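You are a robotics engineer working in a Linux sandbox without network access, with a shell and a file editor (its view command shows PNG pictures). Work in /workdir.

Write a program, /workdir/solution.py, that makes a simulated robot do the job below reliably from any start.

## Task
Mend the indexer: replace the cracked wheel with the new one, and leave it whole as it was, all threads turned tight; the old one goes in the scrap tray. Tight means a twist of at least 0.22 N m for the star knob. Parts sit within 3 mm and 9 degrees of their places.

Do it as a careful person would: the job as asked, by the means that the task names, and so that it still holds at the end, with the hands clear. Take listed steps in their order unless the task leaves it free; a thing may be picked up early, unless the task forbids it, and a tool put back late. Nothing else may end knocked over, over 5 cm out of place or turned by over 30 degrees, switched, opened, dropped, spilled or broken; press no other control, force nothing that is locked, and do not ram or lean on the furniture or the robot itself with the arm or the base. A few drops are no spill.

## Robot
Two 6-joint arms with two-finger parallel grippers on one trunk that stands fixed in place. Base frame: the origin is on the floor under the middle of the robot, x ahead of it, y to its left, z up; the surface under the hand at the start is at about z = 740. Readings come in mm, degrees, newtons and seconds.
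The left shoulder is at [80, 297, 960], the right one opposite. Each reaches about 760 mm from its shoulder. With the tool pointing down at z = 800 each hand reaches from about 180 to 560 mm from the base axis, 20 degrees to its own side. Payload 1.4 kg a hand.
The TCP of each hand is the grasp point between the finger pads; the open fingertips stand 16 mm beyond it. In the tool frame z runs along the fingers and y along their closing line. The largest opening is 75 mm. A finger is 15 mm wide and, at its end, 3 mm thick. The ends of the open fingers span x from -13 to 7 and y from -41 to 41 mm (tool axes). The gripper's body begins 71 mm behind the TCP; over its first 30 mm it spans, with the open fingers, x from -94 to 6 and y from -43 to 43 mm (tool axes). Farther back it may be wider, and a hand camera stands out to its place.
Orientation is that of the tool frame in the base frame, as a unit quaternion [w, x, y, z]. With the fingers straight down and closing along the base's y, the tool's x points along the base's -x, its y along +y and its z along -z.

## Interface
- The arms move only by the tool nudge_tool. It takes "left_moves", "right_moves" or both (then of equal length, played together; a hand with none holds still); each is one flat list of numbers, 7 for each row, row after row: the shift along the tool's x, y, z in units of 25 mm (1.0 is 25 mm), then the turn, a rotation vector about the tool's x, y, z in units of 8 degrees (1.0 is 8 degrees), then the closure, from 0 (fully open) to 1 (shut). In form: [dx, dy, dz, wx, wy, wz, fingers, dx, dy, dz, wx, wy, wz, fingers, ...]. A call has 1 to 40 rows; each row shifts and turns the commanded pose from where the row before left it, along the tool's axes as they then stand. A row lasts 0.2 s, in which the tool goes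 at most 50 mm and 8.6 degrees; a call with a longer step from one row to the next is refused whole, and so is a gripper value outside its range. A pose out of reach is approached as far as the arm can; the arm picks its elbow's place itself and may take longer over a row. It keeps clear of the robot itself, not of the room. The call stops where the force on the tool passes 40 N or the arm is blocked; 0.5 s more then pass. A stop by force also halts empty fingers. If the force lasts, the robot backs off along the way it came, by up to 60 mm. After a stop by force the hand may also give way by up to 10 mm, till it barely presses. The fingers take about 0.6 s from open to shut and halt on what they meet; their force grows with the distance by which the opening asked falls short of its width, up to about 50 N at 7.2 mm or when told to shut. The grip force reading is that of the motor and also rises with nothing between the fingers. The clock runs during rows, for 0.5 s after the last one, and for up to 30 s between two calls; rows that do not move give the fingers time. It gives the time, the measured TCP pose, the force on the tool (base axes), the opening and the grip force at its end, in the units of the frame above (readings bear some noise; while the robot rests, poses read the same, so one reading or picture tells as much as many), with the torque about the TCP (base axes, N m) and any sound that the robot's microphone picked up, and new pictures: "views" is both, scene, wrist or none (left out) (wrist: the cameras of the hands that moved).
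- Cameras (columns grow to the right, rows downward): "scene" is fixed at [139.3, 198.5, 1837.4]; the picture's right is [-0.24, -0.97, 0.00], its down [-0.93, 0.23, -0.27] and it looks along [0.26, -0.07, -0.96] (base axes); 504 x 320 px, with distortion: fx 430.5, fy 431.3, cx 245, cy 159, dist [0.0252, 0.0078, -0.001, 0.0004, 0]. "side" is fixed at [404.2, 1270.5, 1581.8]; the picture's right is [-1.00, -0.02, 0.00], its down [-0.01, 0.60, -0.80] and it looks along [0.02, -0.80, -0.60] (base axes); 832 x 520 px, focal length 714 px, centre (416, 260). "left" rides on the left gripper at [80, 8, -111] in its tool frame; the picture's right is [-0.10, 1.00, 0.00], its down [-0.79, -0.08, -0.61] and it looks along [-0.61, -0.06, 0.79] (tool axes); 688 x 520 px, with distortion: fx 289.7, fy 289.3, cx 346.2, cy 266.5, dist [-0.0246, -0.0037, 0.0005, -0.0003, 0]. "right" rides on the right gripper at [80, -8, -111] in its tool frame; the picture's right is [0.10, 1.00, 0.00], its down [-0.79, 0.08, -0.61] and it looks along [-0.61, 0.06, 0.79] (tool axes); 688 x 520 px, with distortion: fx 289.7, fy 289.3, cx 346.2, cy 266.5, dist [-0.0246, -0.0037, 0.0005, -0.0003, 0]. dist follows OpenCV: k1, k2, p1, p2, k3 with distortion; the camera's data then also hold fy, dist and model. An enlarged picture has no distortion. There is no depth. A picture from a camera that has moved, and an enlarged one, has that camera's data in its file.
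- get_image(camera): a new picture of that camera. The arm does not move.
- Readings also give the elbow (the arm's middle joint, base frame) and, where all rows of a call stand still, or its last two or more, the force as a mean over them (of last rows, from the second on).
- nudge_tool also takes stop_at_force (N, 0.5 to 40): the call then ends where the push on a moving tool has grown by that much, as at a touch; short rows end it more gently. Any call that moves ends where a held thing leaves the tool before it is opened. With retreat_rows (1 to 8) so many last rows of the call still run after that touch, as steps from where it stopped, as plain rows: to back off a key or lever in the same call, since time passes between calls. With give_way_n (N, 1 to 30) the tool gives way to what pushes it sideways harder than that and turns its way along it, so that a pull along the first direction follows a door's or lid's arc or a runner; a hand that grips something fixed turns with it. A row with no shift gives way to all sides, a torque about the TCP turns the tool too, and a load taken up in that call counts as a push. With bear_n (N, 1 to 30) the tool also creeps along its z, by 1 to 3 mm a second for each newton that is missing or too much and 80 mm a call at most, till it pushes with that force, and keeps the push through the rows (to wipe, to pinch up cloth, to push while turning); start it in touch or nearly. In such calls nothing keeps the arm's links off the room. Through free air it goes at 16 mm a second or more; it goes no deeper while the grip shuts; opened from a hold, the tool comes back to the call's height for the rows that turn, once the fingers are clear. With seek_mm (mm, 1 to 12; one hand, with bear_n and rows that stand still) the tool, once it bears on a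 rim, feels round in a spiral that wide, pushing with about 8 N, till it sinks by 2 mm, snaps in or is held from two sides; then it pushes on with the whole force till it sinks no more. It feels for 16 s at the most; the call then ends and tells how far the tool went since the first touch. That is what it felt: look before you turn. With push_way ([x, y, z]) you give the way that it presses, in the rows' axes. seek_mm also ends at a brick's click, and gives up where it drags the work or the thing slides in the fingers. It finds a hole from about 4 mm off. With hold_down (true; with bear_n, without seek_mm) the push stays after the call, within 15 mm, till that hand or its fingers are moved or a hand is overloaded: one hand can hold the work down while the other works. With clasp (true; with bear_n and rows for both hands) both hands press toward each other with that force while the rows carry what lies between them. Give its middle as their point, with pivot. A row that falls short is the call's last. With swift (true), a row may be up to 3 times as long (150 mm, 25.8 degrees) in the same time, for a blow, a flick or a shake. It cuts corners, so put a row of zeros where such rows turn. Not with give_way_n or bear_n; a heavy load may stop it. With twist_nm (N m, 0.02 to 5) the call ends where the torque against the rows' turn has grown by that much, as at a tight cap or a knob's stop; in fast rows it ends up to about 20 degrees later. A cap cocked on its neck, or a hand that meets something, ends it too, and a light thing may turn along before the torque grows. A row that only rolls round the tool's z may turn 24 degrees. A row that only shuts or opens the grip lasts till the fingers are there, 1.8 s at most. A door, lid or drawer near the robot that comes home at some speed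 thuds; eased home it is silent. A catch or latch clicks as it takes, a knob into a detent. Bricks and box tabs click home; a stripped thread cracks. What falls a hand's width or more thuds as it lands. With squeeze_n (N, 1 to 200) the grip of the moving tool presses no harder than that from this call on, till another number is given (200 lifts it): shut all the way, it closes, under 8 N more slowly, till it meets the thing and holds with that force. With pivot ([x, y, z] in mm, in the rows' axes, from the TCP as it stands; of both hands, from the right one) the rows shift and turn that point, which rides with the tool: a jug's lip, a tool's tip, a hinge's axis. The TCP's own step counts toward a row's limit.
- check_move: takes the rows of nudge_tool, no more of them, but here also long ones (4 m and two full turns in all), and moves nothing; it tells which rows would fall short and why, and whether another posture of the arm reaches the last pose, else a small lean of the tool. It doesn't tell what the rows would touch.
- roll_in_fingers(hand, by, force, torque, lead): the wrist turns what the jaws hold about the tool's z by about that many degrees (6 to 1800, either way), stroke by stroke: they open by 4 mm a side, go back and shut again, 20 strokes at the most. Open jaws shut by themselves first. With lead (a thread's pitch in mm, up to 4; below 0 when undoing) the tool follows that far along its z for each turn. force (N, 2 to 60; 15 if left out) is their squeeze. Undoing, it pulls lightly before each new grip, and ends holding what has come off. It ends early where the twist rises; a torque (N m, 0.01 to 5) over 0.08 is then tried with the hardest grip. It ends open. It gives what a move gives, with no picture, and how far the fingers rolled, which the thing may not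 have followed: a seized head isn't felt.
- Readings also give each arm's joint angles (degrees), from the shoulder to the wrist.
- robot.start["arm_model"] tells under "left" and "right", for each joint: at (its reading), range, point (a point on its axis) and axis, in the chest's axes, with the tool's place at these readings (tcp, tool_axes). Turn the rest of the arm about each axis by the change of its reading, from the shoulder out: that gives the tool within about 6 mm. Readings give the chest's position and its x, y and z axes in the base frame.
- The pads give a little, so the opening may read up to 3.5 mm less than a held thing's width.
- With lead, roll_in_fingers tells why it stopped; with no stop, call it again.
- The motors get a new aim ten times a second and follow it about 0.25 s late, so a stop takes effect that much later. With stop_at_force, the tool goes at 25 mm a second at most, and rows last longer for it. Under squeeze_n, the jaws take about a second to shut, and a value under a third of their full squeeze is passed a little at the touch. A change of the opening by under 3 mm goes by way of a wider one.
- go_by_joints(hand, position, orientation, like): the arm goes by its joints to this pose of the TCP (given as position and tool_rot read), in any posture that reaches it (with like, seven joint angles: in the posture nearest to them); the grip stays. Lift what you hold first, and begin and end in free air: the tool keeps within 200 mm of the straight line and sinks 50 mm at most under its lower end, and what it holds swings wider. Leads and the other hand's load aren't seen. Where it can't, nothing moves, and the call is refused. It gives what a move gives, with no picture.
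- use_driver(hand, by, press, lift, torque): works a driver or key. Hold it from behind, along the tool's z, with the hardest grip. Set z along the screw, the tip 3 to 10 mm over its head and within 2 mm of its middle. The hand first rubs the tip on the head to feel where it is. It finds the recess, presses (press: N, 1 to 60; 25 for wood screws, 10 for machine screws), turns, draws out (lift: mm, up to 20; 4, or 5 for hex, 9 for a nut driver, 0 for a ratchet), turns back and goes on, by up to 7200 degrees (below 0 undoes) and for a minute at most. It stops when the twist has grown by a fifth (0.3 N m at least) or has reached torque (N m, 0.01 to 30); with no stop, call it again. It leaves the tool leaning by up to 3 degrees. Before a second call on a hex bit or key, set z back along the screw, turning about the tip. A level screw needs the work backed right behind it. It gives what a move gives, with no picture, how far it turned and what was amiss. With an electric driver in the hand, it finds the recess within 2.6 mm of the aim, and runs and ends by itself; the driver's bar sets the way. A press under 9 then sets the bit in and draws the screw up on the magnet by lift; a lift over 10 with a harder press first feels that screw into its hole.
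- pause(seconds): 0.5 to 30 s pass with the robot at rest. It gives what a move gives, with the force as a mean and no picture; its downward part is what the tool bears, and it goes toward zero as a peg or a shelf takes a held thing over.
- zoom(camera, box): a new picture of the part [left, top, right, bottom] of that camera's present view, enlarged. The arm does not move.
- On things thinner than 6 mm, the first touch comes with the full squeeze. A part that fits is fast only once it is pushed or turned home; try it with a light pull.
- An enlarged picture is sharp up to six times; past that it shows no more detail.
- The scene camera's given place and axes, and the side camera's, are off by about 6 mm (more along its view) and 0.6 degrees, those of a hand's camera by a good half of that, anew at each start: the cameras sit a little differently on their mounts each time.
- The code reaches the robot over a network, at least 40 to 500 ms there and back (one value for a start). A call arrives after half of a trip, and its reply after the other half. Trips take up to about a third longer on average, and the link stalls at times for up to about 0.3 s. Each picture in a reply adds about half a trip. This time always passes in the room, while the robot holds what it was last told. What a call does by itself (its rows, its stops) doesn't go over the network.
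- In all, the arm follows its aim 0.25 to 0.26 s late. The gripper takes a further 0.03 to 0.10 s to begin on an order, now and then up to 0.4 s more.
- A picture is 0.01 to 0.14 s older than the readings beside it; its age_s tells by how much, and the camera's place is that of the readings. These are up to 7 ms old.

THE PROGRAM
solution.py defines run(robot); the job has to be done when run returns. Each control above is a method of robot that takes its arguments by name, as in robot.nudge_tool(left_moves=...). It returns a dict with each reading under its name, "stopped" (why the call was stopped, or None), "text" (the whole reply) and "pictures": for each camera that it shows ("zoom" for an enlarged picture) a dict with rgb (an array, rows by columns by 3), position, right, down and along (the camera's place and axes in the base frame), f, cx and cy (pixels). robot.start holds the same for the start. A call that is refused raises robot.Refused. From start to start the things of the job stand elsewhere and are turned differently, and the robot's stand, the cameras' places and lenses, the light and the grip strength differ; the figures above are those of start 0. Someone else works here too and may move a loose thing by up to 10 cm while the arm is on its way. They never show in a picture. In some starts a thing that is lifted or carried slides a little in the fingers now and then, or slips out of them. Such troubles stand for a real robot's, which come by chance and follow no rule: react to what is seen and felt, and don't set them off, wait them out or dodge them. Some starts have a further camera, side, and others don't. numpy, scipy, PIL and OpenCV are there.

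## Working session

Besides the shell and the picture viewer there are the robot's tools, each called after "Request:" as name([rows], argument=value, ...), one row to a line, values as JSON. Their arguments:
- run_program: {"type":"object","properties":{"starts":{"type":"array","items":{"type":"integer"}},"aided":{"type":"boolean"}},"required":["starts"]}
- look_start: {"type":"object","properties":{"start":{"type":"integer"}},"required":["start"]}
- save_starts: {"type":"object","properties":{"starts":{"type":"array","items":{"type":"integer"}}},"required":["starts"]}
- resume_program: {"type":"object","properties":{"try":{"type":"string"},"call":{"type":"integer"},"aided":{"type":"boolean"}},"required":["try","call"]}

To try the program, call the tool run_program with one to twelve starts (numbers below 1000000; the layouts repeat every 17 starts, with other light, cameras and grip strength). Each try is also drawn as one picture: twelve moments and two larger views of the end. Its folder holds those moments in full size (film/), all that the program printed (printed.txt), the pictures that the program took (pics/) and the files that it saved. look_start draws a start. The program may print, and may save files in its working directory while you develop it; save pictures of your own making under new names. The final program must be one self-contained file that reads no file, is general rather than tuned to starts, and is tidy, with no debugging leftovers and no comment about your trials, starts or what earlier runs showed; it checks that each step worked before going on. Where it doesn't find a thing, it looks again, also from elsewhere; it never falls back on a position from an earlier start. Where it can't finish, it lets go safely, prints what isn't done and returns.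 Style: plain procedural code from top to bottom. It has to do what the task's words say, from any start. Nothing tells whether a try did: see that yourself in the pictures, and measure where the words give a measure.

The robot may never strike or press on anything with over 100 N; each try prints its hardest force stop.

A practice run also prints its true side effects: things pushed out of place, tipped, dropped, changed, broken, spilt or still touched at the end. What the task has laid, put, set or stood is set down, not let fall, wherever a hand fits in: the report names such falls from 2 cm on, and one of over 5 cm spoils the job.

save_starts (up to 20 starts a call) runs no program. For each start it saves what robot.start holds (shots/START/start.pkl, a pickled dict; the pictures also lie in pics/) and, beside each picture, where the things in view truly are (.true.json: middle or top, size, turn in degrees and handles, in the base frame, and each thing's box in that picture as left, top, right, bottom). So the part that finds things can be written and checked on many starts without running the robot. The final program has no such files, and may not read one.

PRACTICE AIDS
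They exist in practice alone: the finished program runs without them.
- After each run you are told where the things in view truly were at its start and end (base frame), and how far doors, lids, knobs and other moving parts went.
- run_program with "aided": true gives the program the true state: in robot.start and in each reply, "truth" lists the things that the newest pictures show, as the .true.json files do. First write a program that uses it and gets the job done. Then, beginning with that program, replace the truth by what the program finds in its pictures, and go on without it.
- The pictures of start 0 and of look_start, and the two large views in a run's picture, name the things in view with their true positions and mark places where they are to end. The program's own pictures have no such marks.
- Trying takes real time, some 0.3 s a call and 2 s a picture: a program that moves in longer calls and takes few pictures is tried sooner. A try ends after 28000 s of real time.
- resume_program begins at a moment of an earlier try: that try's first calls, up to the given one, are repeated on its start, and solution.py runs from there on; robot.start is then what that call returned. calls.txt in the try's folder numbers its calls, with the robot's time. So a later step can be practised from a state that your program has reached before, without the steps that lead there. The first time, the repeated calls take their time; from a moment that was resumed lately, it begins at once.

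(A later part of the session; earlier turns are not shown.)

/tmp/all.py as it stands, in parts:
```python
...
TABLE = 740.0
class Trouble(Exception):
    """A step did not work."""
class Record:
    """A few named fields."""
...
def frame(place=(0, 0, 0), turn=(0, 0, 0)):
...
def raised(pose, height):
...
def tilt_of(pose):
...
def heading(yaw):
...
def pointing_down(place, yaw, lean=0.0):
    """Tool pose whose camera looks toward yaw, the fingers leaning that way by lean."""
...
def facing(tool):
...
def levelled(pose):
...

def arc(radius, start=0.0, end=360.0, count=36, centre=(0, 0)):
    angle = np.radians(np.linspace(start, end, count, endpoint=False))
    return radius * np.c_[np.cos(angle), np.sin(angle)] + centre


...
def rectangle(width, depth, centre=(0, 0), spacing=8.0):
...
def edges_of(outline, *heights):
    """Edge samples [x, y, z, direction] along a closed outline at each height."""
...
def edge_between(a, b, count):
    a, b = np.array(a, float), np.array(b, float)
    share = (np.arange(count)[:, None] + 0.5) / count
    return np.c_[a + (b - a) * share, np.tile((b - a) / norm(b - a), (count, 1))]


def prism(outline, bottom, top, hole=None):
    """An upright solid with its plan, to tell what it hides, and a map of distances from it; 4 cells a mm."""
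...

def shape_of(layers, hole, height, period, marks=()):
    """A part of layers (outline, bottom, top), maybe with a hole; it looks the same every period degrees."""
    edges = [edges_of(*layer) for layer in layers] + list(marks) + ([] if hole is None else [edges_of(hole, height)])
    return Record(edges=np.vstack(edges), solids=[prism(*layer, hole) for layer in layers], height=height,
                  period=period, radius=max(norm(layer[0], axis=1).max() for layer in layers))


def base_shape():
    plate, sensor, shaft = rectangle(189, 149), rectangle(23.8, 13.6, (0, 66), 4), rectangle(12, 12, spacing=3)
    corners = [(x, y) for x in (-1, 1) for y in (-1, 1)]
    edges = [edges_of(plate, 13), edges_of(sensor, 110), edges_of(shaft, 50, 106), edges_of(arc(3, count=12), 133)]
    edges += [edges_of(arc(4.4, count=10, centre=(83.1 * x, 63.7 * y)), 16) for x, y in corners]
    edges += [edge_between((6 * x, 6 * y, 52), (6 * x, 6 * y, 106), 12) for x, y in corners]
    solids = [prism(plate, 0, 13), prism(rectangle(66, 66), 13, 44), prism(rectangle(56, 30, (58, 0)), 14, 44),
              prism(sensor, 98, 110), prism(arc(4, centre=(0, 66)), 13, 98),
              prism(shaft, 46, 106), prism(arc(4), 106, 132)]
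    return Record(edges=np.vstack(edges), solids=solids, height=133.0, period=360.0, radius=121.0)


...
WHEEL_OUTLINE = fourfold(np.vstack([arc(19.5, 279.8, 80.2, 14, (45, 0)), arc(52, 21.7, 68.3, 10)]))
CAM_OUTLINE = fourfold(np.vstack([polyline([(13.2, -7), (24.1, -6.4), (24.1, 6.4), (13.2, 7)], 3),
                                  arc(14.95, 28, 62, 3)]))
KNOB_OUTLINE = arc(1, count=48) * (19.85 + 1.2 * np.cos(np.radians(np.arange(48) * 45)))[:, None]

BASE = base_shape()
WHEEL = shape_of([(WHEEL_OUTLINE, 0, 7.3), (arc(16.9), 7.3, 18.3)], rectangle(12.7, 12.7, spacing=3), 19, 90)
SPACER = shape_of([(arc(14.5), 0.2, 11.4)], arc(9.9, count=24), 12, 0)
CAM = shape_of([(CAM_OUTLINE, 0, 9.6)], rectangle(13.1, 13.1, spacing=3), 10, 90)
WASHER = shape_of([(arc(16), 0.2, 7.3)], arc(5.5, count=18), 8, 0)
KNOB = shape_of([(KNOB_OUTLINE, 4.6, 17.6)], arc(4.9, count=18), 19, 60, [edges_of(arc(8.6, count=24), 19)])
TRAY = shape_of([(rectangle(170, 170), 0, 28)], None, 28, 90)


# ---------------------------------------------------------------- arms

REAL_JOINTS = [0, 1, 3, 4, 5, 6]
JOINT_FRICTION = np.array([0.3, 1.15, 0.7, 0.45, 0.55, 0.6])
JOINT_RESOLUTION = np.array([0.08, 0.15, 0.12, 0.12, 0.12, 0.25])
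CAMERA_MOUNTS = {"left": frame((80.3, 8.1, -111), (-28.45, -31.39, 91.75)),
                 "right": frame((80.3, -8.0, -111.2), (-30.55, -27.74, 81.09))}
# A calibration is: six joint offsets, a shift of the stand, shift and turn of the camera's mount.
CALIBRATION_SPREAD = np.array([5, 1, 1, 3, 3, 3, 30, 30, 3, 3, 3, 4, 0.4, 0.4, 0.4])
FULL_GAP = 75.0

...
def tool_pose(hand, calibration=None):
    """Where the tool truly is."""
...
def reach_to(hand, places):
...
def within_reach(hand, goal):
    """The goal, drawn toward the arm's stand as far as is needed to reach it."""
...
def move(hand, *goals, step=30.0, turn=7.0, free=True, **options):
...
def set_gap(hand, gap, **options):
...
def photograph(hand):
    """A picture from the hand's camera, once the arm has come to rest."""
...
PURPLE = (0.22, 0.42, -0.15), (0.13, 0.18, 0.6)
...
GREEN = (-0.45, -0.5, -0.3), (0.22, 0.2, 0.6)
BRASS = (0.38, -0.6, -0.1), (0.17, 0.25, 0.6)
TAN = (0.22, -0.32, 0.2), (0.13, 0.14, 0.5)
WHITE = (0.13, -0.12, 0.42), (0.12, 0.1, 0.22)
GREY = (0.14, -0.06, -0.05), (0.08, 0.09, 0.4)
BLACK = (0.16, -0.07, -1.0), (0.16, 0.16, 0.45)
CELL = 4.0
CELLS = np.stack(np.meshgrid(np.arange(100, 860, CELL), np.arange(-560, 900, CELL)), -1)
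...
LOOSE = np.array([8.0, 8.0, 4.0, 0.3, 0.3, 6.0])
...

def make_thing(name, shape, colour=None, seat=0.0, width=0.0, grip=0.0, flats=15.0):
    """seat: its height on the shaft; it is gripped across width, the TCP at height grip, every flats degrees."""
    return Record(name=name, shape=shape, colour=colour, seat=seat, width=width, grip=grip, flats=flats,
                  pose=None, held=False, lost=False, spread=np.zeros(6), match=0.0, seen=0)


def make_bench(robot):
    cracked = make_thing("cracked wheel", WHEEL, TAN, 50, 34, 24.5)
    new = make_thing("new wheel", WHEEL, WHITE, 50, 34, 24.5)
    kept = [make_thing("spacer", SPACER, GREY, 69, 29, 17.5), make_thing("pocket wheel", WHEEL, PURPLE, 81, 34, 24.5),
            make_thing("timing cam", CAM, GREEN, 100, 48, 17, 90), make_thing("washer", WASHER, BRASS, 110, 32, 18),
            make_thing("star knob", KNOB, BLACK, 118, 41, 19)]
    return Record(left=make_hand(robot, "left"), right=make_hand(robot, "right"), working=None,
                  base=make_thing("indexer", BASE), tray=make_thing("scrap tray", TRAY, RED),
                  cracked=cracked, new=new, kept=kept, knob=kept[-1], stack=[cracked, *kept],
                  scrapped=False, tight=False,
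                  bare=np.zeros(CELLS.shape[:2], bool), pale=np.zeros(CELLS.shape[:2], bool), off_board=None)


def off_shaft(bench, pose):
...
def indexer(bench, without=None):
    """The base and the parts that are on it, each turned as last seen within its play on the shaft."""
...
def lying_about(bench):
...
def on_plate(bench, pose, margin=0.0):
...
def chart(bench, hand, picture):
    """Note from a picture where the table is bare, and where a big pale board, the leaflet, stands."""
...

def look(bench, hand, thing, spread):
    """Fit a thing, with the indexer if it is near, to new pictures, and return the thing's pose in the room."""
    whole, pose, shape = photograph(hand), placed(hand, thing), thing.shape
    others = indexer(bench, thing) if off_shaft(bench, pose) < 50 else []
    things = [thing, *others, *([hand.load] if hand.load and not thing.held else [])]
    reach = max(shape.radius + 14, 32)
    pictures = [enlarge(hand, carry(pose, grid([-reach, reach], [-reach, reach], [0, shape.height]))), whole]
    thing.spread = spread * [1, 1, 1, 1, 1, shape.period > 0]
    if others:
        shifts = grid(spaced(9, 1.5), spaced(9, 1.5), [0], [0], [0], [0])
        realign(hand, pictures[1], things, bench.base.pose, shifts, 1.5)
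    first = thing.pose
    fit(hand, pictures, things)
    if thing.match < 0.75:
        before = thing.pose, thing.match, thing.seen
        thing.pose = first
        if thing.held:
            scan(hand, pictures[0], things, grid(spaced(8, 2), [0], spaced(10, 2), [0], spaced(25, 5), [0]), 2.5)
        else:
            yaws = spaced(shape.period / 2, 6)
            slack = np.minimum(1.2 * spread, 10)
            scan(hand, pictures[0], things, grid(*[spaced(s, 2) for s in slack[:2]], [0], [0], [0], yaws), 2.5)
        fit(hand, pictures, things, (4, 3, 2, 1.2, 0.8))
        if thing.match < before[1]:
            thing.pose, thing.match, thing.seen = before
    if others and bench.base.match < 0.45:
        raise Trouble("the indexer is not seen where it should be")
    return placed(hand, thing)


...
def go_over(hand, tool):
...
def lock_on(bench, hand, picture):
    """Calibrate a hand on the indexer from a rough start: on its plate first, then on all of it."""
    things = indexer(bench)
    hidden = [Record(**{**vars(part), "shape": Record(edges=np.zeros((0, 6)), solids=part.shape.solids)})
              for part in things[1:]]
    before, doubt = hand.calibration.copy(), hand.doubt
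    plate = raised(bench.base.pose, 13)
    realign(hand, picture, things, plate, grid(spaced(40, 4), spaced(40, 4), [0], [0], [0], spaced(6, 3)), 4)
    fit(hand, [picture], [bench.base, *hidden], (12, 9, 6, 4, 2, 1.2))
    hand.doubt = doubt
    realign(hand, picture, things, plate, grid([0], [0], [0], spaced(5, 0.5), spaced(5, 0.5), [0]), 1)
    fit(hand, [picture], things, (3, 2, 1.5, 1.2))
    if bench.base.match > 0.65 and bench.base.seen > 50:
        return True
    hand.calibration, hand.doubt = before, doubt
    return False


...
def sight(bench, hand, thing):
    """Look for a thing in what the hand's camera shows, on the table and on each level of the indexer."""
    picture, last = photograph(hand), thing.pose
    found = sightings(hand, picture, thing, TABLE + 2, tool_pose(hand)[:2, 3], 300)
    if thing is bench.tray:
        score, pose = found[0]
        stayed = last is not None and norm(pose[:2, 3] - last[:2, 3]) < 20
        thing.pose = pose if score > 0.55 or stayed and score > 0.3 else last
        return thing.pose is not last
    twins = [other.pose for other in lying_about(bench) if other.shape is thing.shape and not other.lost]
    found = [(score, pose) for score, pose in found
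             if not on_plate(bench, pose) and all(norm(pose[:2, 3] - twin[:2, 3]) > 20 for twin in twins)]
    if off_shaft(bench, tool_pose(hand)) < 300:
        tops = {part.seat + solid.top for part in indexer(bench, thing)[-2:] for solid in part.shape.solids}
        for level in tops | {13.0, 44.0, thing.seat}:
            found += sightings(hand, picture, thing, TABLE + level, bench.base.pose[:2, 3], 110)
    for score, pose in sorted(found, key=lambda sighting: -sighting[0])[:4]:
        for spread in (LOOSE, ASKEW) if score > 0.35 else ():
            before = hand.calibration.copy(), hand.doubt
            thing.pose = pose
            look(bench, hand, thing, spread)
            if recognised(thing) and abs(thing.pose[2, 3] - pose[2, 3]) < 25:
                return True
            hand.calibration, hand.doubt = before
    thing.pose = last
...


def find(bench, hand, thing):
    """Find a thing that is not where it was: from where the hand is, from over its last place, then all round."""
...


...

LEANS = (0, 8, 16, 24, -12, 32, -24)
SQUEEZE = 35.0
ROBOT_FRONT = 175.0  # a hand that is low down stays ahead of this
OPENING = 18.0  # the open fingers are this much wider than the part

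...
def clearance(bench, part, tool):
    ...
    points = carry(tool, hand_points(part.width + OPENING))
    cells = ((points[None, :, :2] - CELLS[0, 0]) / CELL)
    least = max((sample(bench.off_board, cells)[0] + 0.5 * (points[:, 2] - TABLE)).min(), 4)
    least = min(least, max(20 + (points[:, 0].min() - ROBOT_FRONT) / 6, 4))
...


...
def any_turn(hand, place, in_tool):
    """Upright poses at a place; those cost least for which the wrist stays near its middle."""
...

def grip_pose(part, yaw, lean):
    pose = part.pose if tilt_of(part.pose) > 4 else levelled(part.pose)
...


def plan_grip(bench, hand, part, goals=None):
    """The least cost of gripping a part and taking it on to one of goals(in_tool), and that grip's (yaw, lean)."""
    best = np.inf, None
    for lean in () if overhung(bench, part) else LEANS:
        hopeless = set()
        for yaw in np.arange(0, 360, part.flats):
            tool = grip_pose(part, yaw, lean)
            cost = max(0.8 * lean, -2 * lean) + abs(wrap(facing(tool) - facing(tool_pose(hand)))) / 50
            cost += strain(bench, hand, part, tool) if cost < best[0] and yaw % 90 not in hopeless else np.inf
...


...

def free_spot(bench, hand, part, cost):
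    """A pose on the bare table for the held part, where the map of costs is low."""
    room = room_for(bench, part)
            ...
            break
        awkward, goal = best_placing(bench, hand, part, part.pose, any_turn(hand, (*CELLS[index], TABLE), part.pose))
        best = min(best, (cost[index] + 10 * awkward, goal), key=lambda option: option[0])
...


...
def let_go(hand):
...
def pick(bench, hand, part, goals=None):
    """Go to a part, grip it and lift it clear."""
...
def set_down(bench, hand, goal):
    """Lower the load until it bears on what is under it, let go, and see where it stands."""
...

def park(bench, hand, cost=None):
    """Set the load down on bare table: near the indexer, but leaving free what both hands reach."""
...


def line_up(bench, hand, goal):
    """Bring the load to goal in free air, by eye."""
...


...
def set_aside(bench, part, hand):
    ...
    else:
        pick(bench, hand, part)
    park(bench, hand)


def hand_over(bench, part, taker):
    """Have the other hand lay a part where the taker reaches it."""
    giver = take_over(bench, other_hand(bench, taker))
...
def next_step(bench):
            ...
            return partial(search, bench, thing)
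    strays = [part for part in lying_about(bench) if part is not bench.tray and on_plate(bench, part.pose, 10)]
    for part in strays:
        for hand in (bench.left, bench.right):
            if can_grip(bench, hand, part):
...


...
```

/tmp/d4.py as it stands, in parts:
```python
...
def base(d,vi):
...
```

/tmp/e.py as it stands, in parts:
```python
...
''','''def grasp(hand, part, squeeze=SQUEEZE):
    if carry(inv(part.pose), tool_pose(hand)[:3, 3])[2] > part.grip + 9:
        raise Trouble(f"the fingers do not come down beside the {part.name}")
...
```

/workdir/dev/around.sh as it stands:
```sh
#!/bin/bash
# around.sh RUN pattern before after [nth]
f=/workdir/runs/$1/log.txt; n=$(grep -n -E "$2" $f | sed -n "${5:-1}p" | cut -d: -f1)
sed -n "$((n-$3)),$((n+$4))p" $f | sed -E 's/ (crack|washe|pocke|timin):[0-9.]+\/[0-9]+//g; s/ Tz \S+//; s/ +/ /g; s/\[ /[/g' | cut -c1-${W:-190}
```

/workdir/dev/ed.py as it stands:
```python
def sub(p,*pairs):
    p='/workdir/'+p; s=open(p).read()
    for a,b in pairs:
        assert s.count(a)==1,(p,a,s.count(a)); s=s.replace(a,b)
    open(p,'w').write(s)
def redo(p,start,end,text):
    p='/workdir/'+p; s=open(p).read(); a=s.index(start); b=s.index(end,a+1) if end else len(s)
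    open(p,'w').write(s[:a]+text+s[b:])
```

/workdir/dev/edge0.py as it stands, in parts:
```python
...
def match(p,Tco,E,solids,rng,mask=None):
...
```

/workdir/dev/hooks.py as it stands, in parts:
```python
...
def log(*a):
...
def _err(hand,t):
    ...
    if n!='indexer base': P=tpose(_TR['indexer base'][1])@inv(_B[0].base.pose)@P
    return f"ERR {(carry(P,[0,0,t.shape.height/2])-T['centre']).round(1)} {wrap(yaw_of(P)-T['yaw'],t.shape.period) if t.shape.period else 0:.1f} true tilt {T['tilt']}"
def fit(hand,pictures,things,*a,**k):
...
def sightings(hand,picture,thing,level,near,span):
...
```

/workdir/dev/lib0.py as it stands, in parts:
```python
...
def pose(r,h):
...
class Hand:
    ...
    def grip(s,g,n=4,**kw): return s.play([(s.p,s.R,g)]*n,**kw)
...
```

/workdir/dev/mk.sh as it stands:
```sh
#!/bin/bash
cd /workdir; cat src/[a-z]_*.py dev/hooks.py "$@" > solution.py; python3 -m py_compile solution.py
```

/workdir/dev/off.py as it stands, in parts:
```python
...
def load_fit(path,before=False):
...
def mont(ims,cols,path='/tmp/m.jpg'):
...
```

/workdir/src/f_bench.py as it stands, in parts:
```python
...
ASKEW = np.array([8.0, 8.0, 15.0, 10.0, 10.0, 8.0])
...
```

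```bash
cd /workdir && cat >> dev/ed.py <<'EOF'
def rep(n,a,b): sub(f'src/{n}.py',(a,b))
def red(n,start,end,text): redo(f'src/{n}.py',start,end,text)
EOF
sed -i "s/^sub(/rep(/; s/part.grip + 9:/part.grip + 7:/" /tmp/e.py && python3 /tmp/e.py && cat src/[a-z]_*.py > /tmp/all.py && python3 dev/names.py /tmp/all.py; ls runs/024_start66/fit*.pkl | wc -l; grep -nE "^DROP pocket" runs/024_start66/log.txt | tail -1; W=300 dev/around.sh 024_start66 "^DROP pocket" 0 30 2 | sed -E 's/dT \[[^]]*\]//; s/ true tilt/ tt/; s/ F \[[^]]*\]//' | cut -c1-150
```

```text
unused local __init__ Record
unused local along edges_of
unused local ones edges_of
unused local side prepared
unused local from_base in_camera
unused local viewer scan
unused local orange sight_indexer
unused local pose sight_indexer
unused local twins sight
unused local in_tray clearance
unused local rim overhung
unused local start grip_knob
unused local knob turn_knob
unused local middle places_in_tray
unused {'run'}
long [] lines 1608
946
387:DROP pocket wheel travel<go_over<thread_on<put_on tcp off shaft 3 in base [-19.  29.  98.] tilt 39
DROP pocket wheel travel<go_over<thread_on<put_on tcp off shaft 3 in base [-19. 29. 98.] tilt 39
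c390 t=658.4 l set_gap<recover<worked [340.5 35.2 915.9] yaw -144 lean 4.8 gap 50.1 
STATE 14 call 390
===== search pocket wheel cpu 120
 sightings pocket wheel 742.0 0.47@[331. 87.] 0.15@[367. 47.] 0.15@[381. 106.]
 sightings pocket wheel 820.4 0.49@[348. 76.] 0.13@[384. 31.] 0.09@[365. 126.]
 sightings pocket wheel 821.0 0.49@[348. 76.] 0.12@[384. 31.] 0.09@[365. 126.]
 sightings pocket wheel 808.3 0.49@[344. 79.] 0.13@[381. 29.] 0.09@[393. 98.]
 sightings pocket wheel 797.3 0.46@[341. 79.] 0.13@[381. 34.] 0.11@[180. 157.]
 sightings pocket wheel 784.0 0.47@[339. 88.] 0.14@[344. 36.] 0.11@[388. 105.]
 sightings pocket wheel 753.0 0.49@[334. 88.] 0.15@[367. 48.] 0.14@[384. 105.]
 fit79 look<sight<find<<genexpr>  index:0.72/231 new w:0.67/137 space:0.60/37 [347.58 76.62 818.29 72.01 0.02] ERR [0.5 5.1 -10.2] -5.5 tt 39
 fit80 look<sight<find<<genexpr>  index:0.74/232 new w:0.72/115 space:0.62/16 [342.52 69.24 821.85 72.86 0.01] ERR [-4.6 -2.2 -6.6] -4.7 tt 39
 fit81 look<sight<find<<genexpr>  index:0.75/243 new w:0.69/134 space:0.64/37 [347.65 76.05 821.67 72.36 4.97] ERR [1.2 5. -6.9] -5.2 tt 39
 fit82 look<sight<find<<genexpr>  index:0.75/235 new w:0.71/115 space:0.58/15 [342.08 69.49 824.58 72.49 6.75] ERR [-4. -2.1 -4. ] -5.0 tt 39
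 fit83 look<sight<find<<genexpr>  [334.66 87.71 750.24 77.9 0. ] ERR [-12.3 16.3 -78.3] 0.4 tt 39
 fit84 look<sight<find<<genexpr>  [328.29 81.32 754.19 78.52 0.02] ERR [-18.8 10. -74.3] 1.0 tt 39
 fit85 look<sight<find<<genexpr>  [334.33 88.08 747.61 77.9 1.8 ] ERR [-12.9 16.9 -80.9] 0.4 tt 39
 fit86 look<sight<find<<genexpr>  [328.18 81.41 753.71 78.9 1.02] ERR [-18.7 10. -74.8] 1.4 tt 39
 fit87 look<sight<find<<genexpr>  index:0.75/242 new w:0.69/142 space:0.61/39 [347.63 76.71 818.26 72.17 0.02] ERR [0.5 5.2 -10.2] -5.3 tt 39
 fit88 look<sight<find<<genexpr>  index:0.76/236 new w:0.72/116 space:0.60/18 [342.58 69.44 821.34 72.83 0.01] ERR [-4.6 -2. -7.2] -4.7 tt 39
 fit89 look<sight<find<<genexpr>  index:0.74/240 new w:0.68/141 space:0.66/41 [346.88 77.01 821.16 73.19 4.38] ERR [0.4 5.8 -7.4] -4.3 tt 39
 fit90 look<sight<find<<genexpr>  index:0.75/233 new w:0.70/114 space:0.64/18 [342.15 69.53 825.17 72.71 7.11] ERR [-3.8 -1.9 -3.4] -4.8 tt 39
 fit91 look<sight<find<<genexpr>  index:0.75/246 new w:0.70/149 space:0.48/50 [344.07 77.7 809.77 73.1 0.02] ERR [-3. 6.2 -18.7] -4.4 tt 39
 fit92 look<sight<find<<genexpr>  index:0.73/249 new w:0.74/128 space:0.56/57 [344.03 69.62 805.64 78.62 0.01] ERR [-3.1 -1.9 -22.9] 1.1 tt 39
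 fit93 look<sight<find<<genexpr>  index:0.75/243 new w:0.68/146 space:0.51/53 [343.64 77.91 809.43 72.51 4.35] ERR [-2.8 6. -19.1] -5.0 tt 39
 fit94 look<sight<find<<genexpr>  index:0.72/249 new w:0.76/132 space:0.66/67 [344.36 68.94 805.74 78.78 5.89] ERR [-3.7 -2.1 -22.8] 1.3 tt 39
c408 t=688.7 l travel<go_over<find<<genexpr> [343.8 37.9 940.5] yaw 32 lean 0.3 gap 50.1 
 sightings pocket wheel 742.0 0.36@[361. 142.] 0.25@[413. 132.] 0.21@[344. 92.]
 sightings pocket wheel 820.4 0.60@[353. 81.] 0.12@[344. 22.] 0.11@[370. 131.]
 sightings pocket wheel 821.0 0.60@[353. 81.] 0.12@[344. 22.] 0.11@[303. 98.]
```

```bash
cd /workdir && cat > dev/tset.py <<'EOF'
exec(open('/workdir/dev/off.py').read())
import re,time
SH={'cracked wheel':WHEEL,'new wheel':WHEEL,'pocket wheel':WHEEL,'spacer':SPACER,'timing cam':CAM,'washer':WASHER,'star knob':KNOB,'indexer':BASE}
def cases(pat='runs/024_*'):
    out=[]
    for d in sorted(glob.glob('/workdir/'+pat)):
        L=open(d+'/log.txt').readlines(); prev=None
        for i,l in enumerate(L):
            m=re.match(r'\s+fit(\d+) look<(\w+).*ERR \[(.*?)\] (\S+) true tilt (\d+)',l)
            if not m or ' in [' in l: continue
            f=f'{d}/fit{int(m[1]):03d}.pkl'; e=np.array(m[3].split(),float); out.append((f,m[2],e,int(m[5]),L[i-1].lstrip().startswith('fit')))
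    return out
def load(f):
    hand,pics,ts=load_fit(f,True); hand.load=None
    things=[Record(name=t['name'],shape=SH[t['name']],pose=t['pre'],held=t['held'],spread=t['spread'],match=0,seen=0) for t in ts]
    return hand,pics,things,ts
EOF
cat > /tmp/a.py <<'EOF'
exec(open('/workdir/dev/tset.py').read())
C=cases(); sel=[]; cnt={}
for f,who,e,t,second in C:
    if 5<=t and not second and norm(e[:2])<25:
        name=pickle.load(open(f,'rb'))['things'][0]['name']
        if t>170 and name in('spacer','washer','timing cam'): continue
        k=(f.split('/')[-2],name,t); cnt[k]=cnt.get(k,0)+1
        if cnt[k]<=5: sel.append((f,who,e,t,name))
pickle.dump(sel,open('/tmp/sel.pkl','wb')); print(len(sel)); print({(a[-2:],b[:5],c):n for (a,b,c),n in cnt.items()})
EOF
python3 /tmp/a.py
```

```text
76
{('51', 'crack', 8): 3, ('51', 'crack', 160): 6, ('51', 'crack', 161): 8, ('51', 'crack', 162): 2, ('54', 'pocke', 16): 3, ('57', 'pocke', 15): 1, ('58', 'pocke', 7): 1, ('58', 'space', 38): 2, ('58', 'crack', 16): 5, ('59', 'pocke', 14): 3, ('60', 'star ', 180): 9, ('60', 'new w', 9): 5, ('61', 'star ', 152): 1, ('61', 'star ', 158): 13, ('61', 'star ', 180): 3, ('63', 'space', 12): 1, ('63', 'crack', 6): 5, ('65', 'crack', 11): 6, ('66', 'pocke', 6): 3, ('66', 'pocke', 39): 42, ('67', 'crack', 16): 3, ('67', 'new w', 10): 13}
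```

```bash
cd /workdir && cat > /tmp/a.py <<'EOF'
exec(open('/workdir/dev/tset.py').read())
sel=pickle.load(open('/tmp/sel.pkl','rb'))[int(sys.argv[1])::2]
def turned(thing,pose,turn):
    s=thing.shape.solids[0]; m=frame((0,0,(s.bottom+s.top)/2)); return pose@m@frame(turn=turn)@inv(m)
def refit(hand,pics,things,start,reaches):
    t=things[0]; kept=hand.calibration,hand.doubt; t.pose=start; t.spread=ASKEW*[1,1,1,1,1,t.shape.period>0]
    fit(hand,pics,things,reaches); hand.calibration,hand.doubt=kept
    return t.match,t.seen,t.pose
for f,who,e,tt,name in sel:
    hand,pics,things,ts=load(f); t=things[0]; t0=time.process_time()
    first=t.pose; fit(hand,pics,things); m0=t.match; base=levelled(t.pose); res=[]
    starts=[('0',t.pose)]+[(f'{a}/{d}',turned(t,base,(*a*heading(d),0))) for a,n in((20,4),(40,6)) for d in range(0,360,360//n)]
    if t.shape in(WHEEL,KNOB):
        fl=turned(t,base,(180,0,0)); starts+=[('F',fl)]+[(f'F20/{d}',turned(t,fl,(*20*heading(d),0))) for d in range(0,360,90)]
    for lab,s in starts:
        m,n,p=refit(hand,pics,things,s,(6,4,3,2,1.2,0.8)); res.append((round(m,2),lab,round(tilt_of(p))))
    good=[r[1] for r in res if abs(r[2]-tt)<4 and r[0]>.7]; res.sort(reverse=True)
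    print(f[-21:-4],name[:5],tt,f'm0 {m0:.2f} best',res[0],'OK' if abs(res[0][2]-tt)<4 else 'BAD',len(good),good[:3],'wrong max',max([r[0] for r in res if abs(r[2]-tt)>6],default=0),f'{time.process_time()-t0:.0f}s',flush=True)
EOF
export OMP_NUM_THREADS=1 OPENBLAS_NUM_THREADS=1; python3 /tmp/a.py 0 > /tmp/o0 2>&1 & python3 /tmp/a.py 1 > /tmp/o1 2>&1; wait; cat /tmp/o0 /tmp/o1 | sort | sed "s/'//g; s/start//" | cut -c3-120
```

```text
_51/fit047 crack 8 m0 0.50 best (np.float64(0.96), 20/90, 8) OK 3 [0, 20/90, 20/180] wrong max 0.92 4s
_51/fit050 crack 8 m0 0.95 best (np.float64(0.95), 20/90, 8) OK 4 [0, 20/0, 20/90] wrong max 0.9 4s
_51/fit051 crack 8 m0 0.95 best (np.float64(0.95), 20/90, 9) OK 3 [0, 20/90, 20/180] wrong max 0.88 4s
_51/fit053 crack 160 m0 0.26 best (np.float64(0.88), F20/180, 159) OK 2 [F, F20/180] wrong max 0.6 4s
_51/fit069 crack 160 m0 0.20 best (np.float64(0.9), F20/90, 160) OK 3 [F, F20/90, F20/180] wrong max 0.63 4s
_51/fit080 crack 160 m0 0.64 best (np.float64(0.95), F20/180, 160) OK 3 [F, F20/90, F20/180] wrong max 0.65 4s
_51/fit082 crack 160 m0 0.64 best (np.float64(0.96), F, 160) OK 2 [F, F20/90] wrong max 0.64 4s
_51/fit084 crack 160 m0 0.62 best (np.float64(0.94), F20/90, 160) OK 3 [F, F20/90, F20/180] wrong max 0.63 4s
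_51/fit088 crack 161 m0 0.16 best (np.float64(0.48), F, 165) BAD 0 [] wrong max 0.28 4s
_51/fit090 crack 161 m0 0.22 best (np.float64(0.87), F20/90, 161) OK 3 [F, F20/90, F20/180] wrong max 0.62 4s
_51/fit098 crack 161 m0 0.64 best (np.float64(0.94), F20/90, 161) OK 3 [F, F20/90, F20/180] wrong max 0.63 4s
_51/fit100 crack 161 m0 0.65 best (np.float64(0.96), F20/90, 161) OK 2 [F, F20/90] wrong max 0.65 4s
_51/fit102 crack 161 m0 0.63 best (np.float64(0.94), F20/90, 161) OK 3 [F, F20/90, F20/180] wrong max 0.63 4s
_51/fit106 crack 162 m0 0.61 best (np.float64(0.92), F20/90, 161) OK 3 [F, F20/90, F20/180] wrong max 0.61 4s
_51/fit108 crack 162 m0 0.64 best (np.float64(0.96), F20/90, 161) OK 2 [F, F20/90] wrong max 0.64 4s
_54/fit162 pocke 16 m0 0.29 best (np.float64(0.91), 20/90, 16) OK 1 [20/90] wrong max 0.89 4s
_54/fit166 pocke 16 m0 0.95 best (np.float64(0.95), 40/120, 16) OK 5 [0, 20/0, 20/90] wrong max 0.91 4s
_54/fit167 pocke 16 m0 0.94 best (np.float64(0.94), 40/120, 16) OK 5 [0, 20/0, 20/90] wrong max 0.91 4s
_57/fit035 pocke 15 m0 0.34 best (np.float64(0.96), 20/270, 15) OK 3 [0, 20/0, 20/270] wrong max 0.95 4s
_58/fit046 pocke 7 m0 0.52 best (np.float64(0.92), 20/180, 8) OK 5 [0, 20/0, 20/90] wrong max 0.88 4s
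_58/fit052 space 38 m0 0.42 best (np.float64(0.88), 20/180, 37) OK 2 [20/180, 40/180] wrong max 0.77 2s
_58/fit068 space 38 m0 0.52 best (np.float64(0.58), 40/0, 39) OK 0 [] wrong max 0.53 2s
_58/fit075 crack 16 m0 0.27 best (np.float64(0.91), 20/0, 15) OK 2 [0, 20/0] wrong max 0.9 4s
_58/fit082 crack 16 m0 0.20 best (np.float64(0.3), F20/270, 159) BAD 0 [] wrong max 0.3 4s
_58/fit084 crack 16 m0 0.39 best (np.float64(0.94), 40/0, 15) OK 4 [0, 20/0, 20/270] wrong max 0.91 4s
_58/fit087 crack 16 m0 0.90 best (np.float64(0.91), F20/90, 165) BAD 4 [0, 20/0, 20/270] wrong max 0.91 4s
_58/fit088 crack 16 m0 0.93 best (np.float64(0.94), F20/0, 165) BAD 2 [0, 20/0] wrong max 0.94 4s
_59/fit092 pocke 14 m0 0.31 best (np.float64(0.87), 20/90, 14) OK 2 [0, 20/90] wrong max 0.86 4s
_59/fit096 pocke 14 m0 0.93 best (np.float64(0.94), 20/0, 14) OK 5 [0, 20/0, 20/90] wrong max 0.89 4s
_59/fit097 pocke 14 m0 0.96 best (np.float64(0.96), 0, 14) OK 4 [0, 20/0, 20/90] wrong max 0.9 4s
_60/fit020 star  180 m0 0.93 best (np.float64(0.97), F20/180, 170) BAD 0 [] wrong max 0.97 4s
_60/fit021 star  180 m0 0.66 best (np.float64(0.88), F20/180, 175) BAD 1 [F] wrong max 0.82 4s
_60/fit023 star  180 m0 0.63 best (np.float64(0.91), F, 175) BAD 0 [] wrong max 0.83 4s
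_60/fit025 star  180 m0 0.81 best (np.float64(0.91), F20/180, 175) BAD 1 [F] wrong max 0.9 4s
_60/fit026 star  180 m0 0.66 best (np.float64(0.96), F20/180, 175) BAD 0 [] wrong max 0.87 4s
_60/fit067 new w 9 m0 0.55 best (np.float64(0.94), 20/90, 9) OK 5 [0, 20/0, 20/90] wrong max 0.89 4s
_60/fit069 new w 9 m0 0.45 best (np.float64(0.96), 20/90, 9) OK 4 [0, 20/0, 20/90] wrong max 0.93 3s
_60/fit071 new w 9 m0 0.53 best (np.float64(0.93), 20/90, 9) OK 5 [0, 20/0, 20/90] wrong max 0.89 4s
_60/fit074 new w 9 m0 0.95 best (np.float64(0.95), 20/90, 9) OK 4 [0, 20/0, 20/90] wrong max 0.9 4s
_60/fit075 new w 9 m0 0.95 best (np.float64(0.95), 20/90, 9) OK 4 [0, 20/0, 20/90] wrong max 0.9 4s
_61/fit020 star  152 m0 0.50 best (np.float64(0.7), F20/90, 165) BAD 0 [] wrong max 0.7 3s
_61/fit125 star  158 m0 0.32 best (np.float64(0.59), 0, 22) BAD 0 [] wrong max 0.59 4s
_61/fit127 star  158 m0 0.47 best (np.float64(0.64), 40/120, 27) BAD 0 [] wrong max 0.64 4s
_61/fit129 star  158 m0 0.44 best (np.float64(0.73), 40/180, 27) BAD 0 [] wrong max 0.73 3s
_61/fit133 star  158 m0 0.36 best (np.float64(0.86), F20/180, 158) OK 1 [F20/180] wrong max 0.51 3s
_61/fit135 star  158 m0 0.41 best (np.float64(0.62), 20/180, 27) BAD 0 [] wrong max 0.62 3s
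_61/fit193 star  180 m0 0.68 best (np.float64(0.86), F20/270, 174) BAD 0 [] wrong max 0.73 3s
_61/fit195 star  180 m0 0.67 best (np.float64(0.88), F20/270, 175) BAD 0 [] wrong max 0.73 3s
_61/fit197 star  180 m0 0.71 best (np.float64(0.81), F20/270, 175) BAD 0 [] wrong max 0.72 3s
_63/fit039 space 12 m0 0.69 best (np.float64(0.85), 20/0, 13) OK 4 [0, 20/0, 20/180] wrong max 0.49 1s
_63/fit054 crack 6 m0 0.88 best (np.float64(0.9), 20/270, 7) OK 4 [0, 20/0, 20/180] wrong max 0.87 3s
_63/fit055 crack 6 m0 0.17 best (np.float64(0.29), F20/180, 160) BAD 0 [] wrong max 0.29 2s
_63/fit057 crack 6 m0 0.57 best (np.float64(0.89), 20/90, 5) OK 5 [0, 20/0, 20/90] wrong max 0.84 3s
_63/fit059 crack 6 m0 0.61 best (np.float64(0.92), 20/90, 5) OK 5 [0, 20/0, 20/90] wrong max 0.84 3s
_63/fit061 crack 6 m0 0.72 best (np.float64(0.93), 20/90, 5) OK 4 [0, 20/90, 20/180] wrong max 0.86 4s
_65/fit047 crack 11 m0 0.34 best (np.float64(0.94), F20/0, 169) BAD 2 [0, 20/0] wrong max 0.94 4s
_65/fit050 crack 11 m0 0.96 best (np.float64(0.96), 20/90, 11) OK 4 [0, 20/0, 20/90] wrong max 0.93 4s
_65/fit051 crack 11 m0 0.93 best (np.float64(0.94), F, 169) BAD 3 [0, 20/0, 20/90] wrong max 0.94 4s
_65/fit052 crack 11 m0 0.51 best (np.float64(0.91), 20/90, 11) OK 5 [0, 20/0, 20/90] wrong max 0.87 4s
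_65/fit055 crack 11 m0 0.95 best (np.float64(0.95), 20/90, 11) OK 4 [0, 20/0, 20/90] wrong max 0.93 4s
_66/fit033 pocke 6 m0 0.64 best (np.float64(0.82), 20/180, 6) OK 5 [0, 20/0, 20/90] wrong max 0.8 4s
_66/fit074 pocke 6 m0 0.60 best (np.float64(0.87), 20/270, 6) OK 4 [0, 20/90, 20/180] wrong max 0.81 4s
_66/fit076 pocke 6 m0 0.62 best (np.float64(0.87), 20/270, 6) OK 4 [0, 20/90, 20/180] wrong max 0.8 4s
_66/fit079 pocke 39 m0 0.21 best (np.float64(0.91), 40/240, 40) OK 1 [40/240] wrong max 0.4 15s
_66/fit095 pocke 39 m0 0.24 best (np.float64(0.86), 40/240, 39) OK 2 [20/270, 40/240] wrong max 0.63 15s
_66/fit111 pocke 39 m0 0.19 best (np.float64(0.94), 40/240, 39) OK 1 [40/240] wrong max 0.29 16s
_66/fit127 pocke 39 m0 0.26 best (np.float64(0.86), 40/240, 39) OK 1 [40/240] wrong max 0.54 16s
_66/fit143 pocke 39 m0 0.19 best (np.float64(0.92), 40/240, 39) OK 1 [40/240] wrong max 0.36 16s
_67/fit056 crack 16 m0 0.37 best (np.float64(0.88), 20/270, 16) OK 4 [0, 20/0, 20/90] wrong max 0.84 4s
_67/fit059 crack 16 m0 0.29 best (np.float64(0.88), F20/0, 164) BAD 2 [0, 20/0] wrong max 0.88 4s
_67/fit061 crack 16 m0 0.92 best (np.float64(0.92), 40/0, 16) OK 3 [0, 20/0, 40/0] wrong max 0.87 3s
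_67/fit069 new w 10 m0 0.57 best (np.float64(0.96), 20/90, 10) OK 7 [0, 20/0, 20/90] wrong max 0.91 4s
_67/fit071 new w 10 m0 0.47 best (np.float64(0.94), 20/90, 9) OK 4 [0, 20/0, 20/90] wrong max 0.9 4s
_67/fit073 new w 10 m0 0.58 best (np.float64(0.92), 20/90, 9) OK 5 [0, 20/0, 20/90] wrong max 0.89 4s
_67/fit075 new w 10 m0 0.56 best (np.float64(0.95), 20/180, 9) OK 4 [0, 20/90, 20/180] wrong max 0.89 4s
_67/fit077 new w 10 m0 0.51 best (np.float64(0.93), 20/90, 9) OK 4 [0, 20/90, 20/180] wrong max 0.85 3s
```

```bash
cd /workdir && cat > /tmp/a.py <<'EOF'
exec(open('/workdir/dev/tset.py').read())
ims=[]
for f in ['024_start60/fit020','024_start60/fit025','024_start61/fit133','024_start61/fit195','024_start61/fit197','024_start59/fit008']:
    hand,pics,things,ts=load(f'/workdir/runs/{f}.pkl'); im=pics[0]['rgb']; im=(255*(im/255)**0.55).astype(np.uint8); ims.append(cv2.resize(im,(460,348)))
mont(ims,3)
EOF
python3 /tmp/a.py
```

```text
(no output)
```

View /tmp/m.jpg

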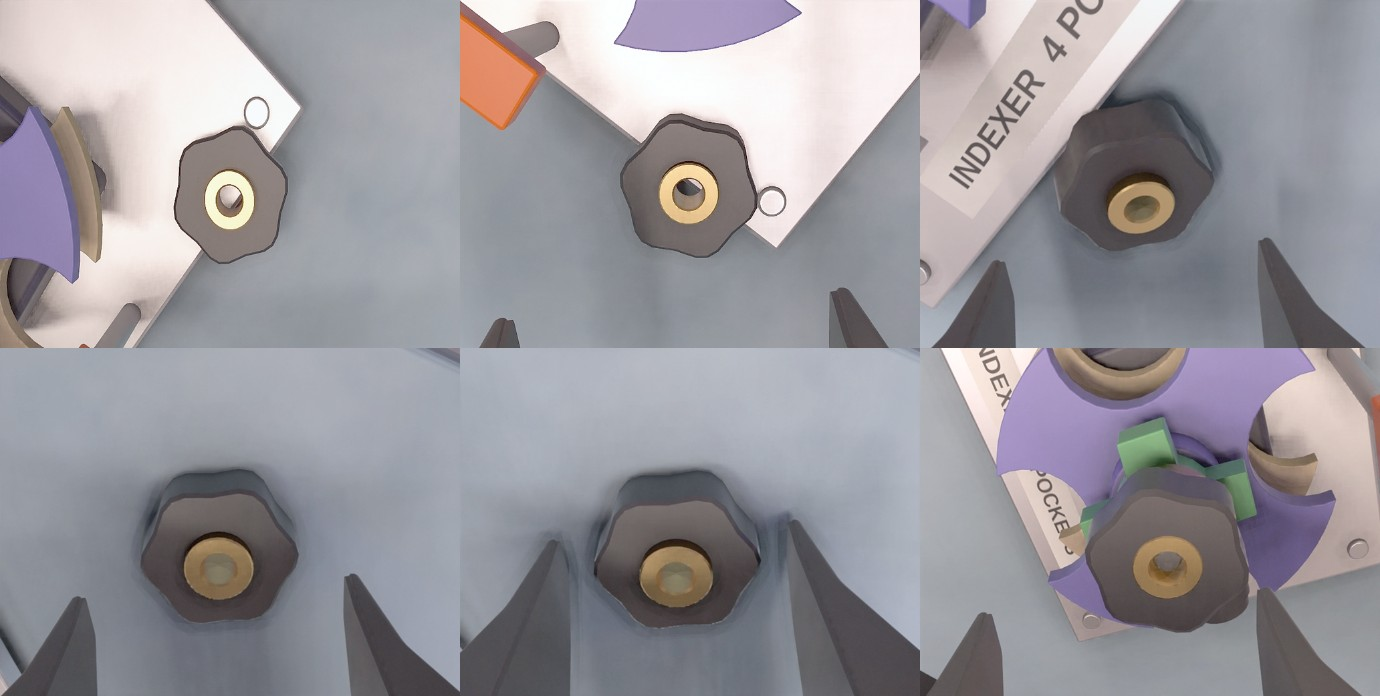

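```bash
cd /workdir && cat > /tmp/e.py <<'EOF'
import sys,re,glob; sys.path.insert(0,'dev')
from ed import *
red('b_shapes','def shape_of(','def base_shape','''def shape_of(layers, hole, height, period, marks=(), width=0, grip=0, aside=0, yaws=range(0, 360, 15), leans=LEANS):
    """A part of layers (outline, bottom, top), maybe with a hole; it looks the same every period degrees.

    It is gripped across width, with the TCP at the height grip and aside from its middle, facing one of yaws.
    """
    edges = [edges_of(*layer) for layer in layers] + list(marks) + ([] if hole is None else [edges_of(hole, height)])
    return Record(edges=np.vstack(edges), solids=[prism(*layer, hole) for layer in layers], height=height,
                  period=period, radius=max(norm(layer[0], axis=1).max() for layer in layers),
                  width=width, grip=grip, aside=aside, yaws=yaws, leans=leans)


''')
rep('b_shapes','''shapes

def arc(''','''shapes

LEANS = (0, 8, 16, 24, -12, 32, -24)  # of the tool in a grip


def arc(''')
red('b_shapes','BASE = base_shape()',None,'''BASE = base_shape()
WHEEL = shape_of([(WHEEL_OUTLINE, 0, 7.3), (arc(16.9), 7.3, 18.3)], SQUARE_HOLE, 19, 90, width=34, grip=25)
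SPACER = shape_of([(arc(14.5), 0.2, 11.4)], arc(9.9, count=24), 12, 0, width=29, grip=20)
CAM = shape_of([(CAM_OUTLINE, 0, 9.6)], SQUARE_HOLE * 1.03, 10, 90, width=48, grip=17, yaws=range(0, 360, 90))
WASHER = shape_of([(arc(16), 0.2, 7.3)], arc(5.5, count=18), 8, 0, width=32, grip=18)
KNOB = shape_of([(KNOB_OUTLINE, 4.6, 17.6)], arc(4.9, count=18), 19, 60, [edges_of(arc(8.6, count=24), 19)],
                width=41, grip=19)
TRAY = shape_of([(rectangle(170, 170), 0, 28)], None, 28, 90)

# The parts that have a wrong way up, as they lie on their backs.
WHEEL_BACK = shape_of([(WHEEL_OUTLINE, 11.7, 19), (arc(16.9), 0.7, 11.7)], SQUARE_HOLE, 19, 90,
                      width=41, grip=23, aside=47, yaws=range(45, 360, 90))
KNOB_BACK = shape_of([(KNOB_OUTLINE, 1.4, 14.4), (arc(8.6, count=24), 14.4, 19)], arc(4.9, count=18), 19, 60,
                     width=41, grip=17.5, leans=(36, 26))
RIGHTED = {WHEEL_BACK: WHEEL, KNOB_BACK: KNOB}
OTHER_SIDE = {WHEEL: WHEEL_BACK, KNOB: KNOB_BACK, **RIGHTED}


''')
rep('b_shapes','''[:, None]

BASE''','''[:, None]
SQUARE_HOLE = rectangle(12.7, 12.7, spacing=3)

BASE''')
red('f_bench','def make_thing(','    return Record(left=','''def make_thing(name, shape, colour=None, seat=0.0):
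    """A thing on the bench; seat is its height on the shaft."""
    return Record(name=name, shape=shape, colour=colour, seat=seat,
                  pose=None, held=False, lost=False, spread=np.zeros(6), match=0.0, seen=0)


def make_bench(robot):
    cracked, new = make_thing("cracked wheel", WHEEL, TAN, 50), make_thing("new wheel", WHEEL, WHITE, 50)
    kept = [make_thing("spacer", SPACER, GREY, 69), make_thing("pocket wheel", WHEEL, PURPLE, 81),
            make_thing("timing cam", CAM, GREEN, 100), make_thing("washer", WASHER, BRASS, 110),
            make_thing("star knob", KNOB, BLACK, 118)]
''')
for f in glob.glob('src/*.py')+['dev/hooks.py']:
    s=open(f).read(); t=re.sub(r'(part|knob|load|disown\(hand\))\.(width|grip)\b',r'\1.shape.\2',s)
    if t!=s: open(f,'w').write(t)
rep('g_handle','LEANS = (0, 8, 16, 24, -12, 32, -24)\n','')
rep('g_handle','OPENING = 18.0','PADS = frame((0, 0, 8))  # where the fingers touch a part, in the tool\'s frame\nOPENING = 18.0')
red('g_handle','def grip_pose(','def plan_grip','''def grip_pose(part, yaw, lean, above=0.0):
    pose = part.pose if tilt_of(part.pose) > 4 else levelled(part.pose)
    height = part.shape.grip - PADS[2, 3] + max(lean / 14, -lean / 5) + above
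    return pose @ pointing_down((*-part.shape.aside * heading(yaw), height), yaw, lean) @ inv(PADS)


''')
rep('g_handle','else LEANS:','else part.shape.leans:')
rep('g_handle','in np.arange(0, 360, part.flats):','in part.shape.yaws:')
rep('g_handle','''            cost = max(0.8 * lean, -2 * lean) + abs(''','''            extra = lean - part.shape.leans[0]
            cost = max(0.8 * extra, -2 * extra) + abs(''')
rep('g_handle','''    cells = ((points[None, :, :2] - CELLS[0, 0]) / CELL)
''','''    if points[:, 2].min() < TABLE - 2:
        return 0.0
    cells = (points[None, :, :2] - CELLS[0, 0]) / CELL
''')
rep('g_handle','''def free_spot(bench, hand, part, cost):
    """A pose on the bare table for the held part, where the map of costs is low."""''','''def free_spot(bench, hand, part, in_tool, cost):
    """A pose on the bare table for a part that is held so, where the map of costs is low."""''')
rep('g_handle','part, part.pose, any_turn(hand, (*CELLS[index], TABLE), part.pose))','part, in_tool, any_turn(hand, (*CELLS[index], TABLE), in_tool))')
red('g_handle','def park(','def line_up','''def go_to_free_spot(bench, hand, in_tool, cost=None):
    """Carry the load over bare table: near the indexer, but leaving free what both hands reach."""
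    part = hand.load
    if cost is None:
        cost = np.maximum(norm(CELLS - bench.base.pose[:2, 3], axis=-1), 170)
        cost += np.clip(600 - reach_to(bench.right, CELLS), 0, 40) * 4
    for _ in range(4):
        goal = free_spot(bench, hand, part, in_tool, cost)
        go_over(hand, pointing_down((goal @ inv(in_tool))[:3, 3], facing(goal @ inv(in_tool)), 180 - tilt_of(part.pose)))
        chart(bench, hand, photograph(hand))
        if bench.bare[norm(CELLS - goal[:2, 3], axis=-1) < part.shape.radius + 10].mean() > 0.97:
            return goal
    raise Trouble(f"no bare place was found for the {part.name}")


def park(bench, hand, cost=None):
    set_down(bench, hand, go_to_free_spot(bench, hand, hand.load.pose, cost))


def roll_over(bench, hand):
    """Right a load that is on its back: stand it on its far edge, and draw it over that in a light grip."""
    part = hand.load
    length = part.shape.aside + part.shape.radius
    end = pointing_down((part.shape.aside, 0, 15), 0, -34) @ inv(PADS)
    goal = go_to_free_spot(bench, hand, inv(end))
    way = [goal @ frame(((length + 8) * (ahead - 1), 0, max(length * up - 18, 0))) @ end
           for up, ahead in map(heading, range(-15, 91, 15))]
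    move(hand, raised(way[0], 35), step=15)
    set_gap(hand, 0, squeeze_n=4)
    move(hand, *way, step=7, free=False)
    let_go(hand)
    part.shape, part.pose = RIGHTED[part.shape], goal
    move(hand, within_reach(hand, raised(tool_pose(hand), 35)), step=12)
    part.lost = True


''')
rep('f_bench','''    if others and bench.base.match < 0.45:''','''    if thing.match < 0.75 and spread is LOOSE:
        tumble(hand, pictures, thing, things[1:])
    if others and bench.base.match < 0.45:''')
rep('f_bench','''def look(bench, hand, thing, spread):''','''def screen(thing):
    """A thing that is not fitted itself, but hides what is behind it."""
    shape = Record(edges=np.zeros((0, 6)), solids=thing.shape.solids)
    return Record(shape=shape, pose=thing.pose, held=thing.held, spread=np.zeros(6))


def tumble(hand, pictures, thing, others):
    """Try whether a loose thing fits the pictures better leaning on something, or the other way up."""
    def middle(shape):
        return frame((0, 0, (shape.solids[0].bottom + shape.solids[0].top) / 2))

    leaning = [frame(turn=(*tilt * heading(way), 0))
               for tilt, step in ((0, 360), (20, 90), (40, 60)) for way in range(0, 360, step)]
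    trials = [(thing.shape, lean) for lean in leaning]
    trials += [(OTHER_SIDE[thing.shape], lean) for lean in leaning[:5] if thing.shape in OTHER_SIDE]
    centre, calibration = levelled(thing.pose @ middle(thing.shape)), (hand.calibration, hand.doubt)
    for shape, lean in trials:
        trial = Record(shape=shape, pose=centre @ lean @ inv(middle(shape)), held=False,
                       spread=ASKEW * [1, 1, 1, 1, 1, shape.period > 0])
        fit(hand, pictures, [trial, *map(screen, others)], (6, 4, 3, 2, 1.2, 0.8))
        hand.calibration, hand.doubt = calibration
        if trial.match > 0.75 and trial.seen * trial.match ** 0.5 > 1.08 * thing.seen * thing.match ** 0.5:
            vars(thing).update(vars(trial))
        if thing.match > 0.88:
            return


def look(bench, hand, thing, spread):''')
rep('f_bench','''    hidden = [Record(**{**vars(part), "shape": Record(edges=np.zeros((0, 6)), solids=part.shape.solids)})
              for part in things[1:]]
''','')
rep('f_bench','[bench.base, *hidden]','[bench.base, *map(screen, things[1:])]')
red('f_bench','    picture, last = photograph(hand), thing.pose','def find(','''    picture, last, shape = photograph(hand), thing.pose, thing.shape
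    found = sightings(hand, picture, thing, TABLE + 2, tool_pose(hand)[:2, 3], 300)
    if thing is bench.tray:
        score, pose = found[0]
        stayed = last is not None and norm(pose[:2, 3] - last[:2, 3]) < 20
        thing.pose = pose if score > 0.55 or stayed and score > 0.3 else last
        return thing.pose is not last
    twins = [other.pose for other in lying_about(bench) if other.shape.radius == shape.radius and not other.lost]
    found = [(score, pose) for score, pose in found
             if not on_plate(bench, pose) and all(norm(pose[:2, 3] - twin[:2, 3]) > 20 for twin in twins)]
    if off_shaft(bench, tool_pose(hand)) < 300:
        tops = {part.seat + solid.top for part in indexer(bench, thing)[-2:] for solid in part.shape.solids}
        for level in tops | {13.0, 44.0, thing.seat}:
            found += sightings(hand, picture, thing, TABLE + level, bench.base.pose[:2, 3], 110)
    tried = []
    for score, pose in sorted(found, key=lambda sighting: -sighting[0]):
        if score > 0.35 and len(tried) < 6 and all(norm((pose - other)[:3, 3]) > 24 for other in tried):
            tried.append(pose)
            before = hand.calibration.copy(), hand.doubt
            thing.pose = pose
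            look(bench, hand, thing, LOOSE)
            if thing.match > 0.72 and thing.seen > 40 and abs(thing.pose[2, 3] - pose[2, 3]) < 40:
                return True
            (hand.calibration, hand.doubt), thing.shape = before, shape
    thing.pose = last
    return False


''')
rep('h_job','''        pick(bench, hand, part)
    park(bench, hand)
''','''        pick(bench, hand, part)
    if part.shape in RIGHTED:
        roll_over(bench, hand)
    else:
        park(bench, hand)
''')
rep('h_job','''    strays = [part for part in lying_about(bench) if part is not bench.tray and on_plate(bench, part.pose, 10)]
''','''    strays = [part for part in lying_about(bench)
              if part.shape in RIGHTED or part is not bench.tray and on_plate(bench, part.pose, 10)]
''')
EOF
python3 /tmp/e.py && cat src/[a-z]_*.py > /tmp/all.py && python3 dev/names.py /tmp/all.py | grep -v "unused local"; grep -n "flats" src/*.py
```

```text
unused {'run'}
long [1301] lines 1681
```

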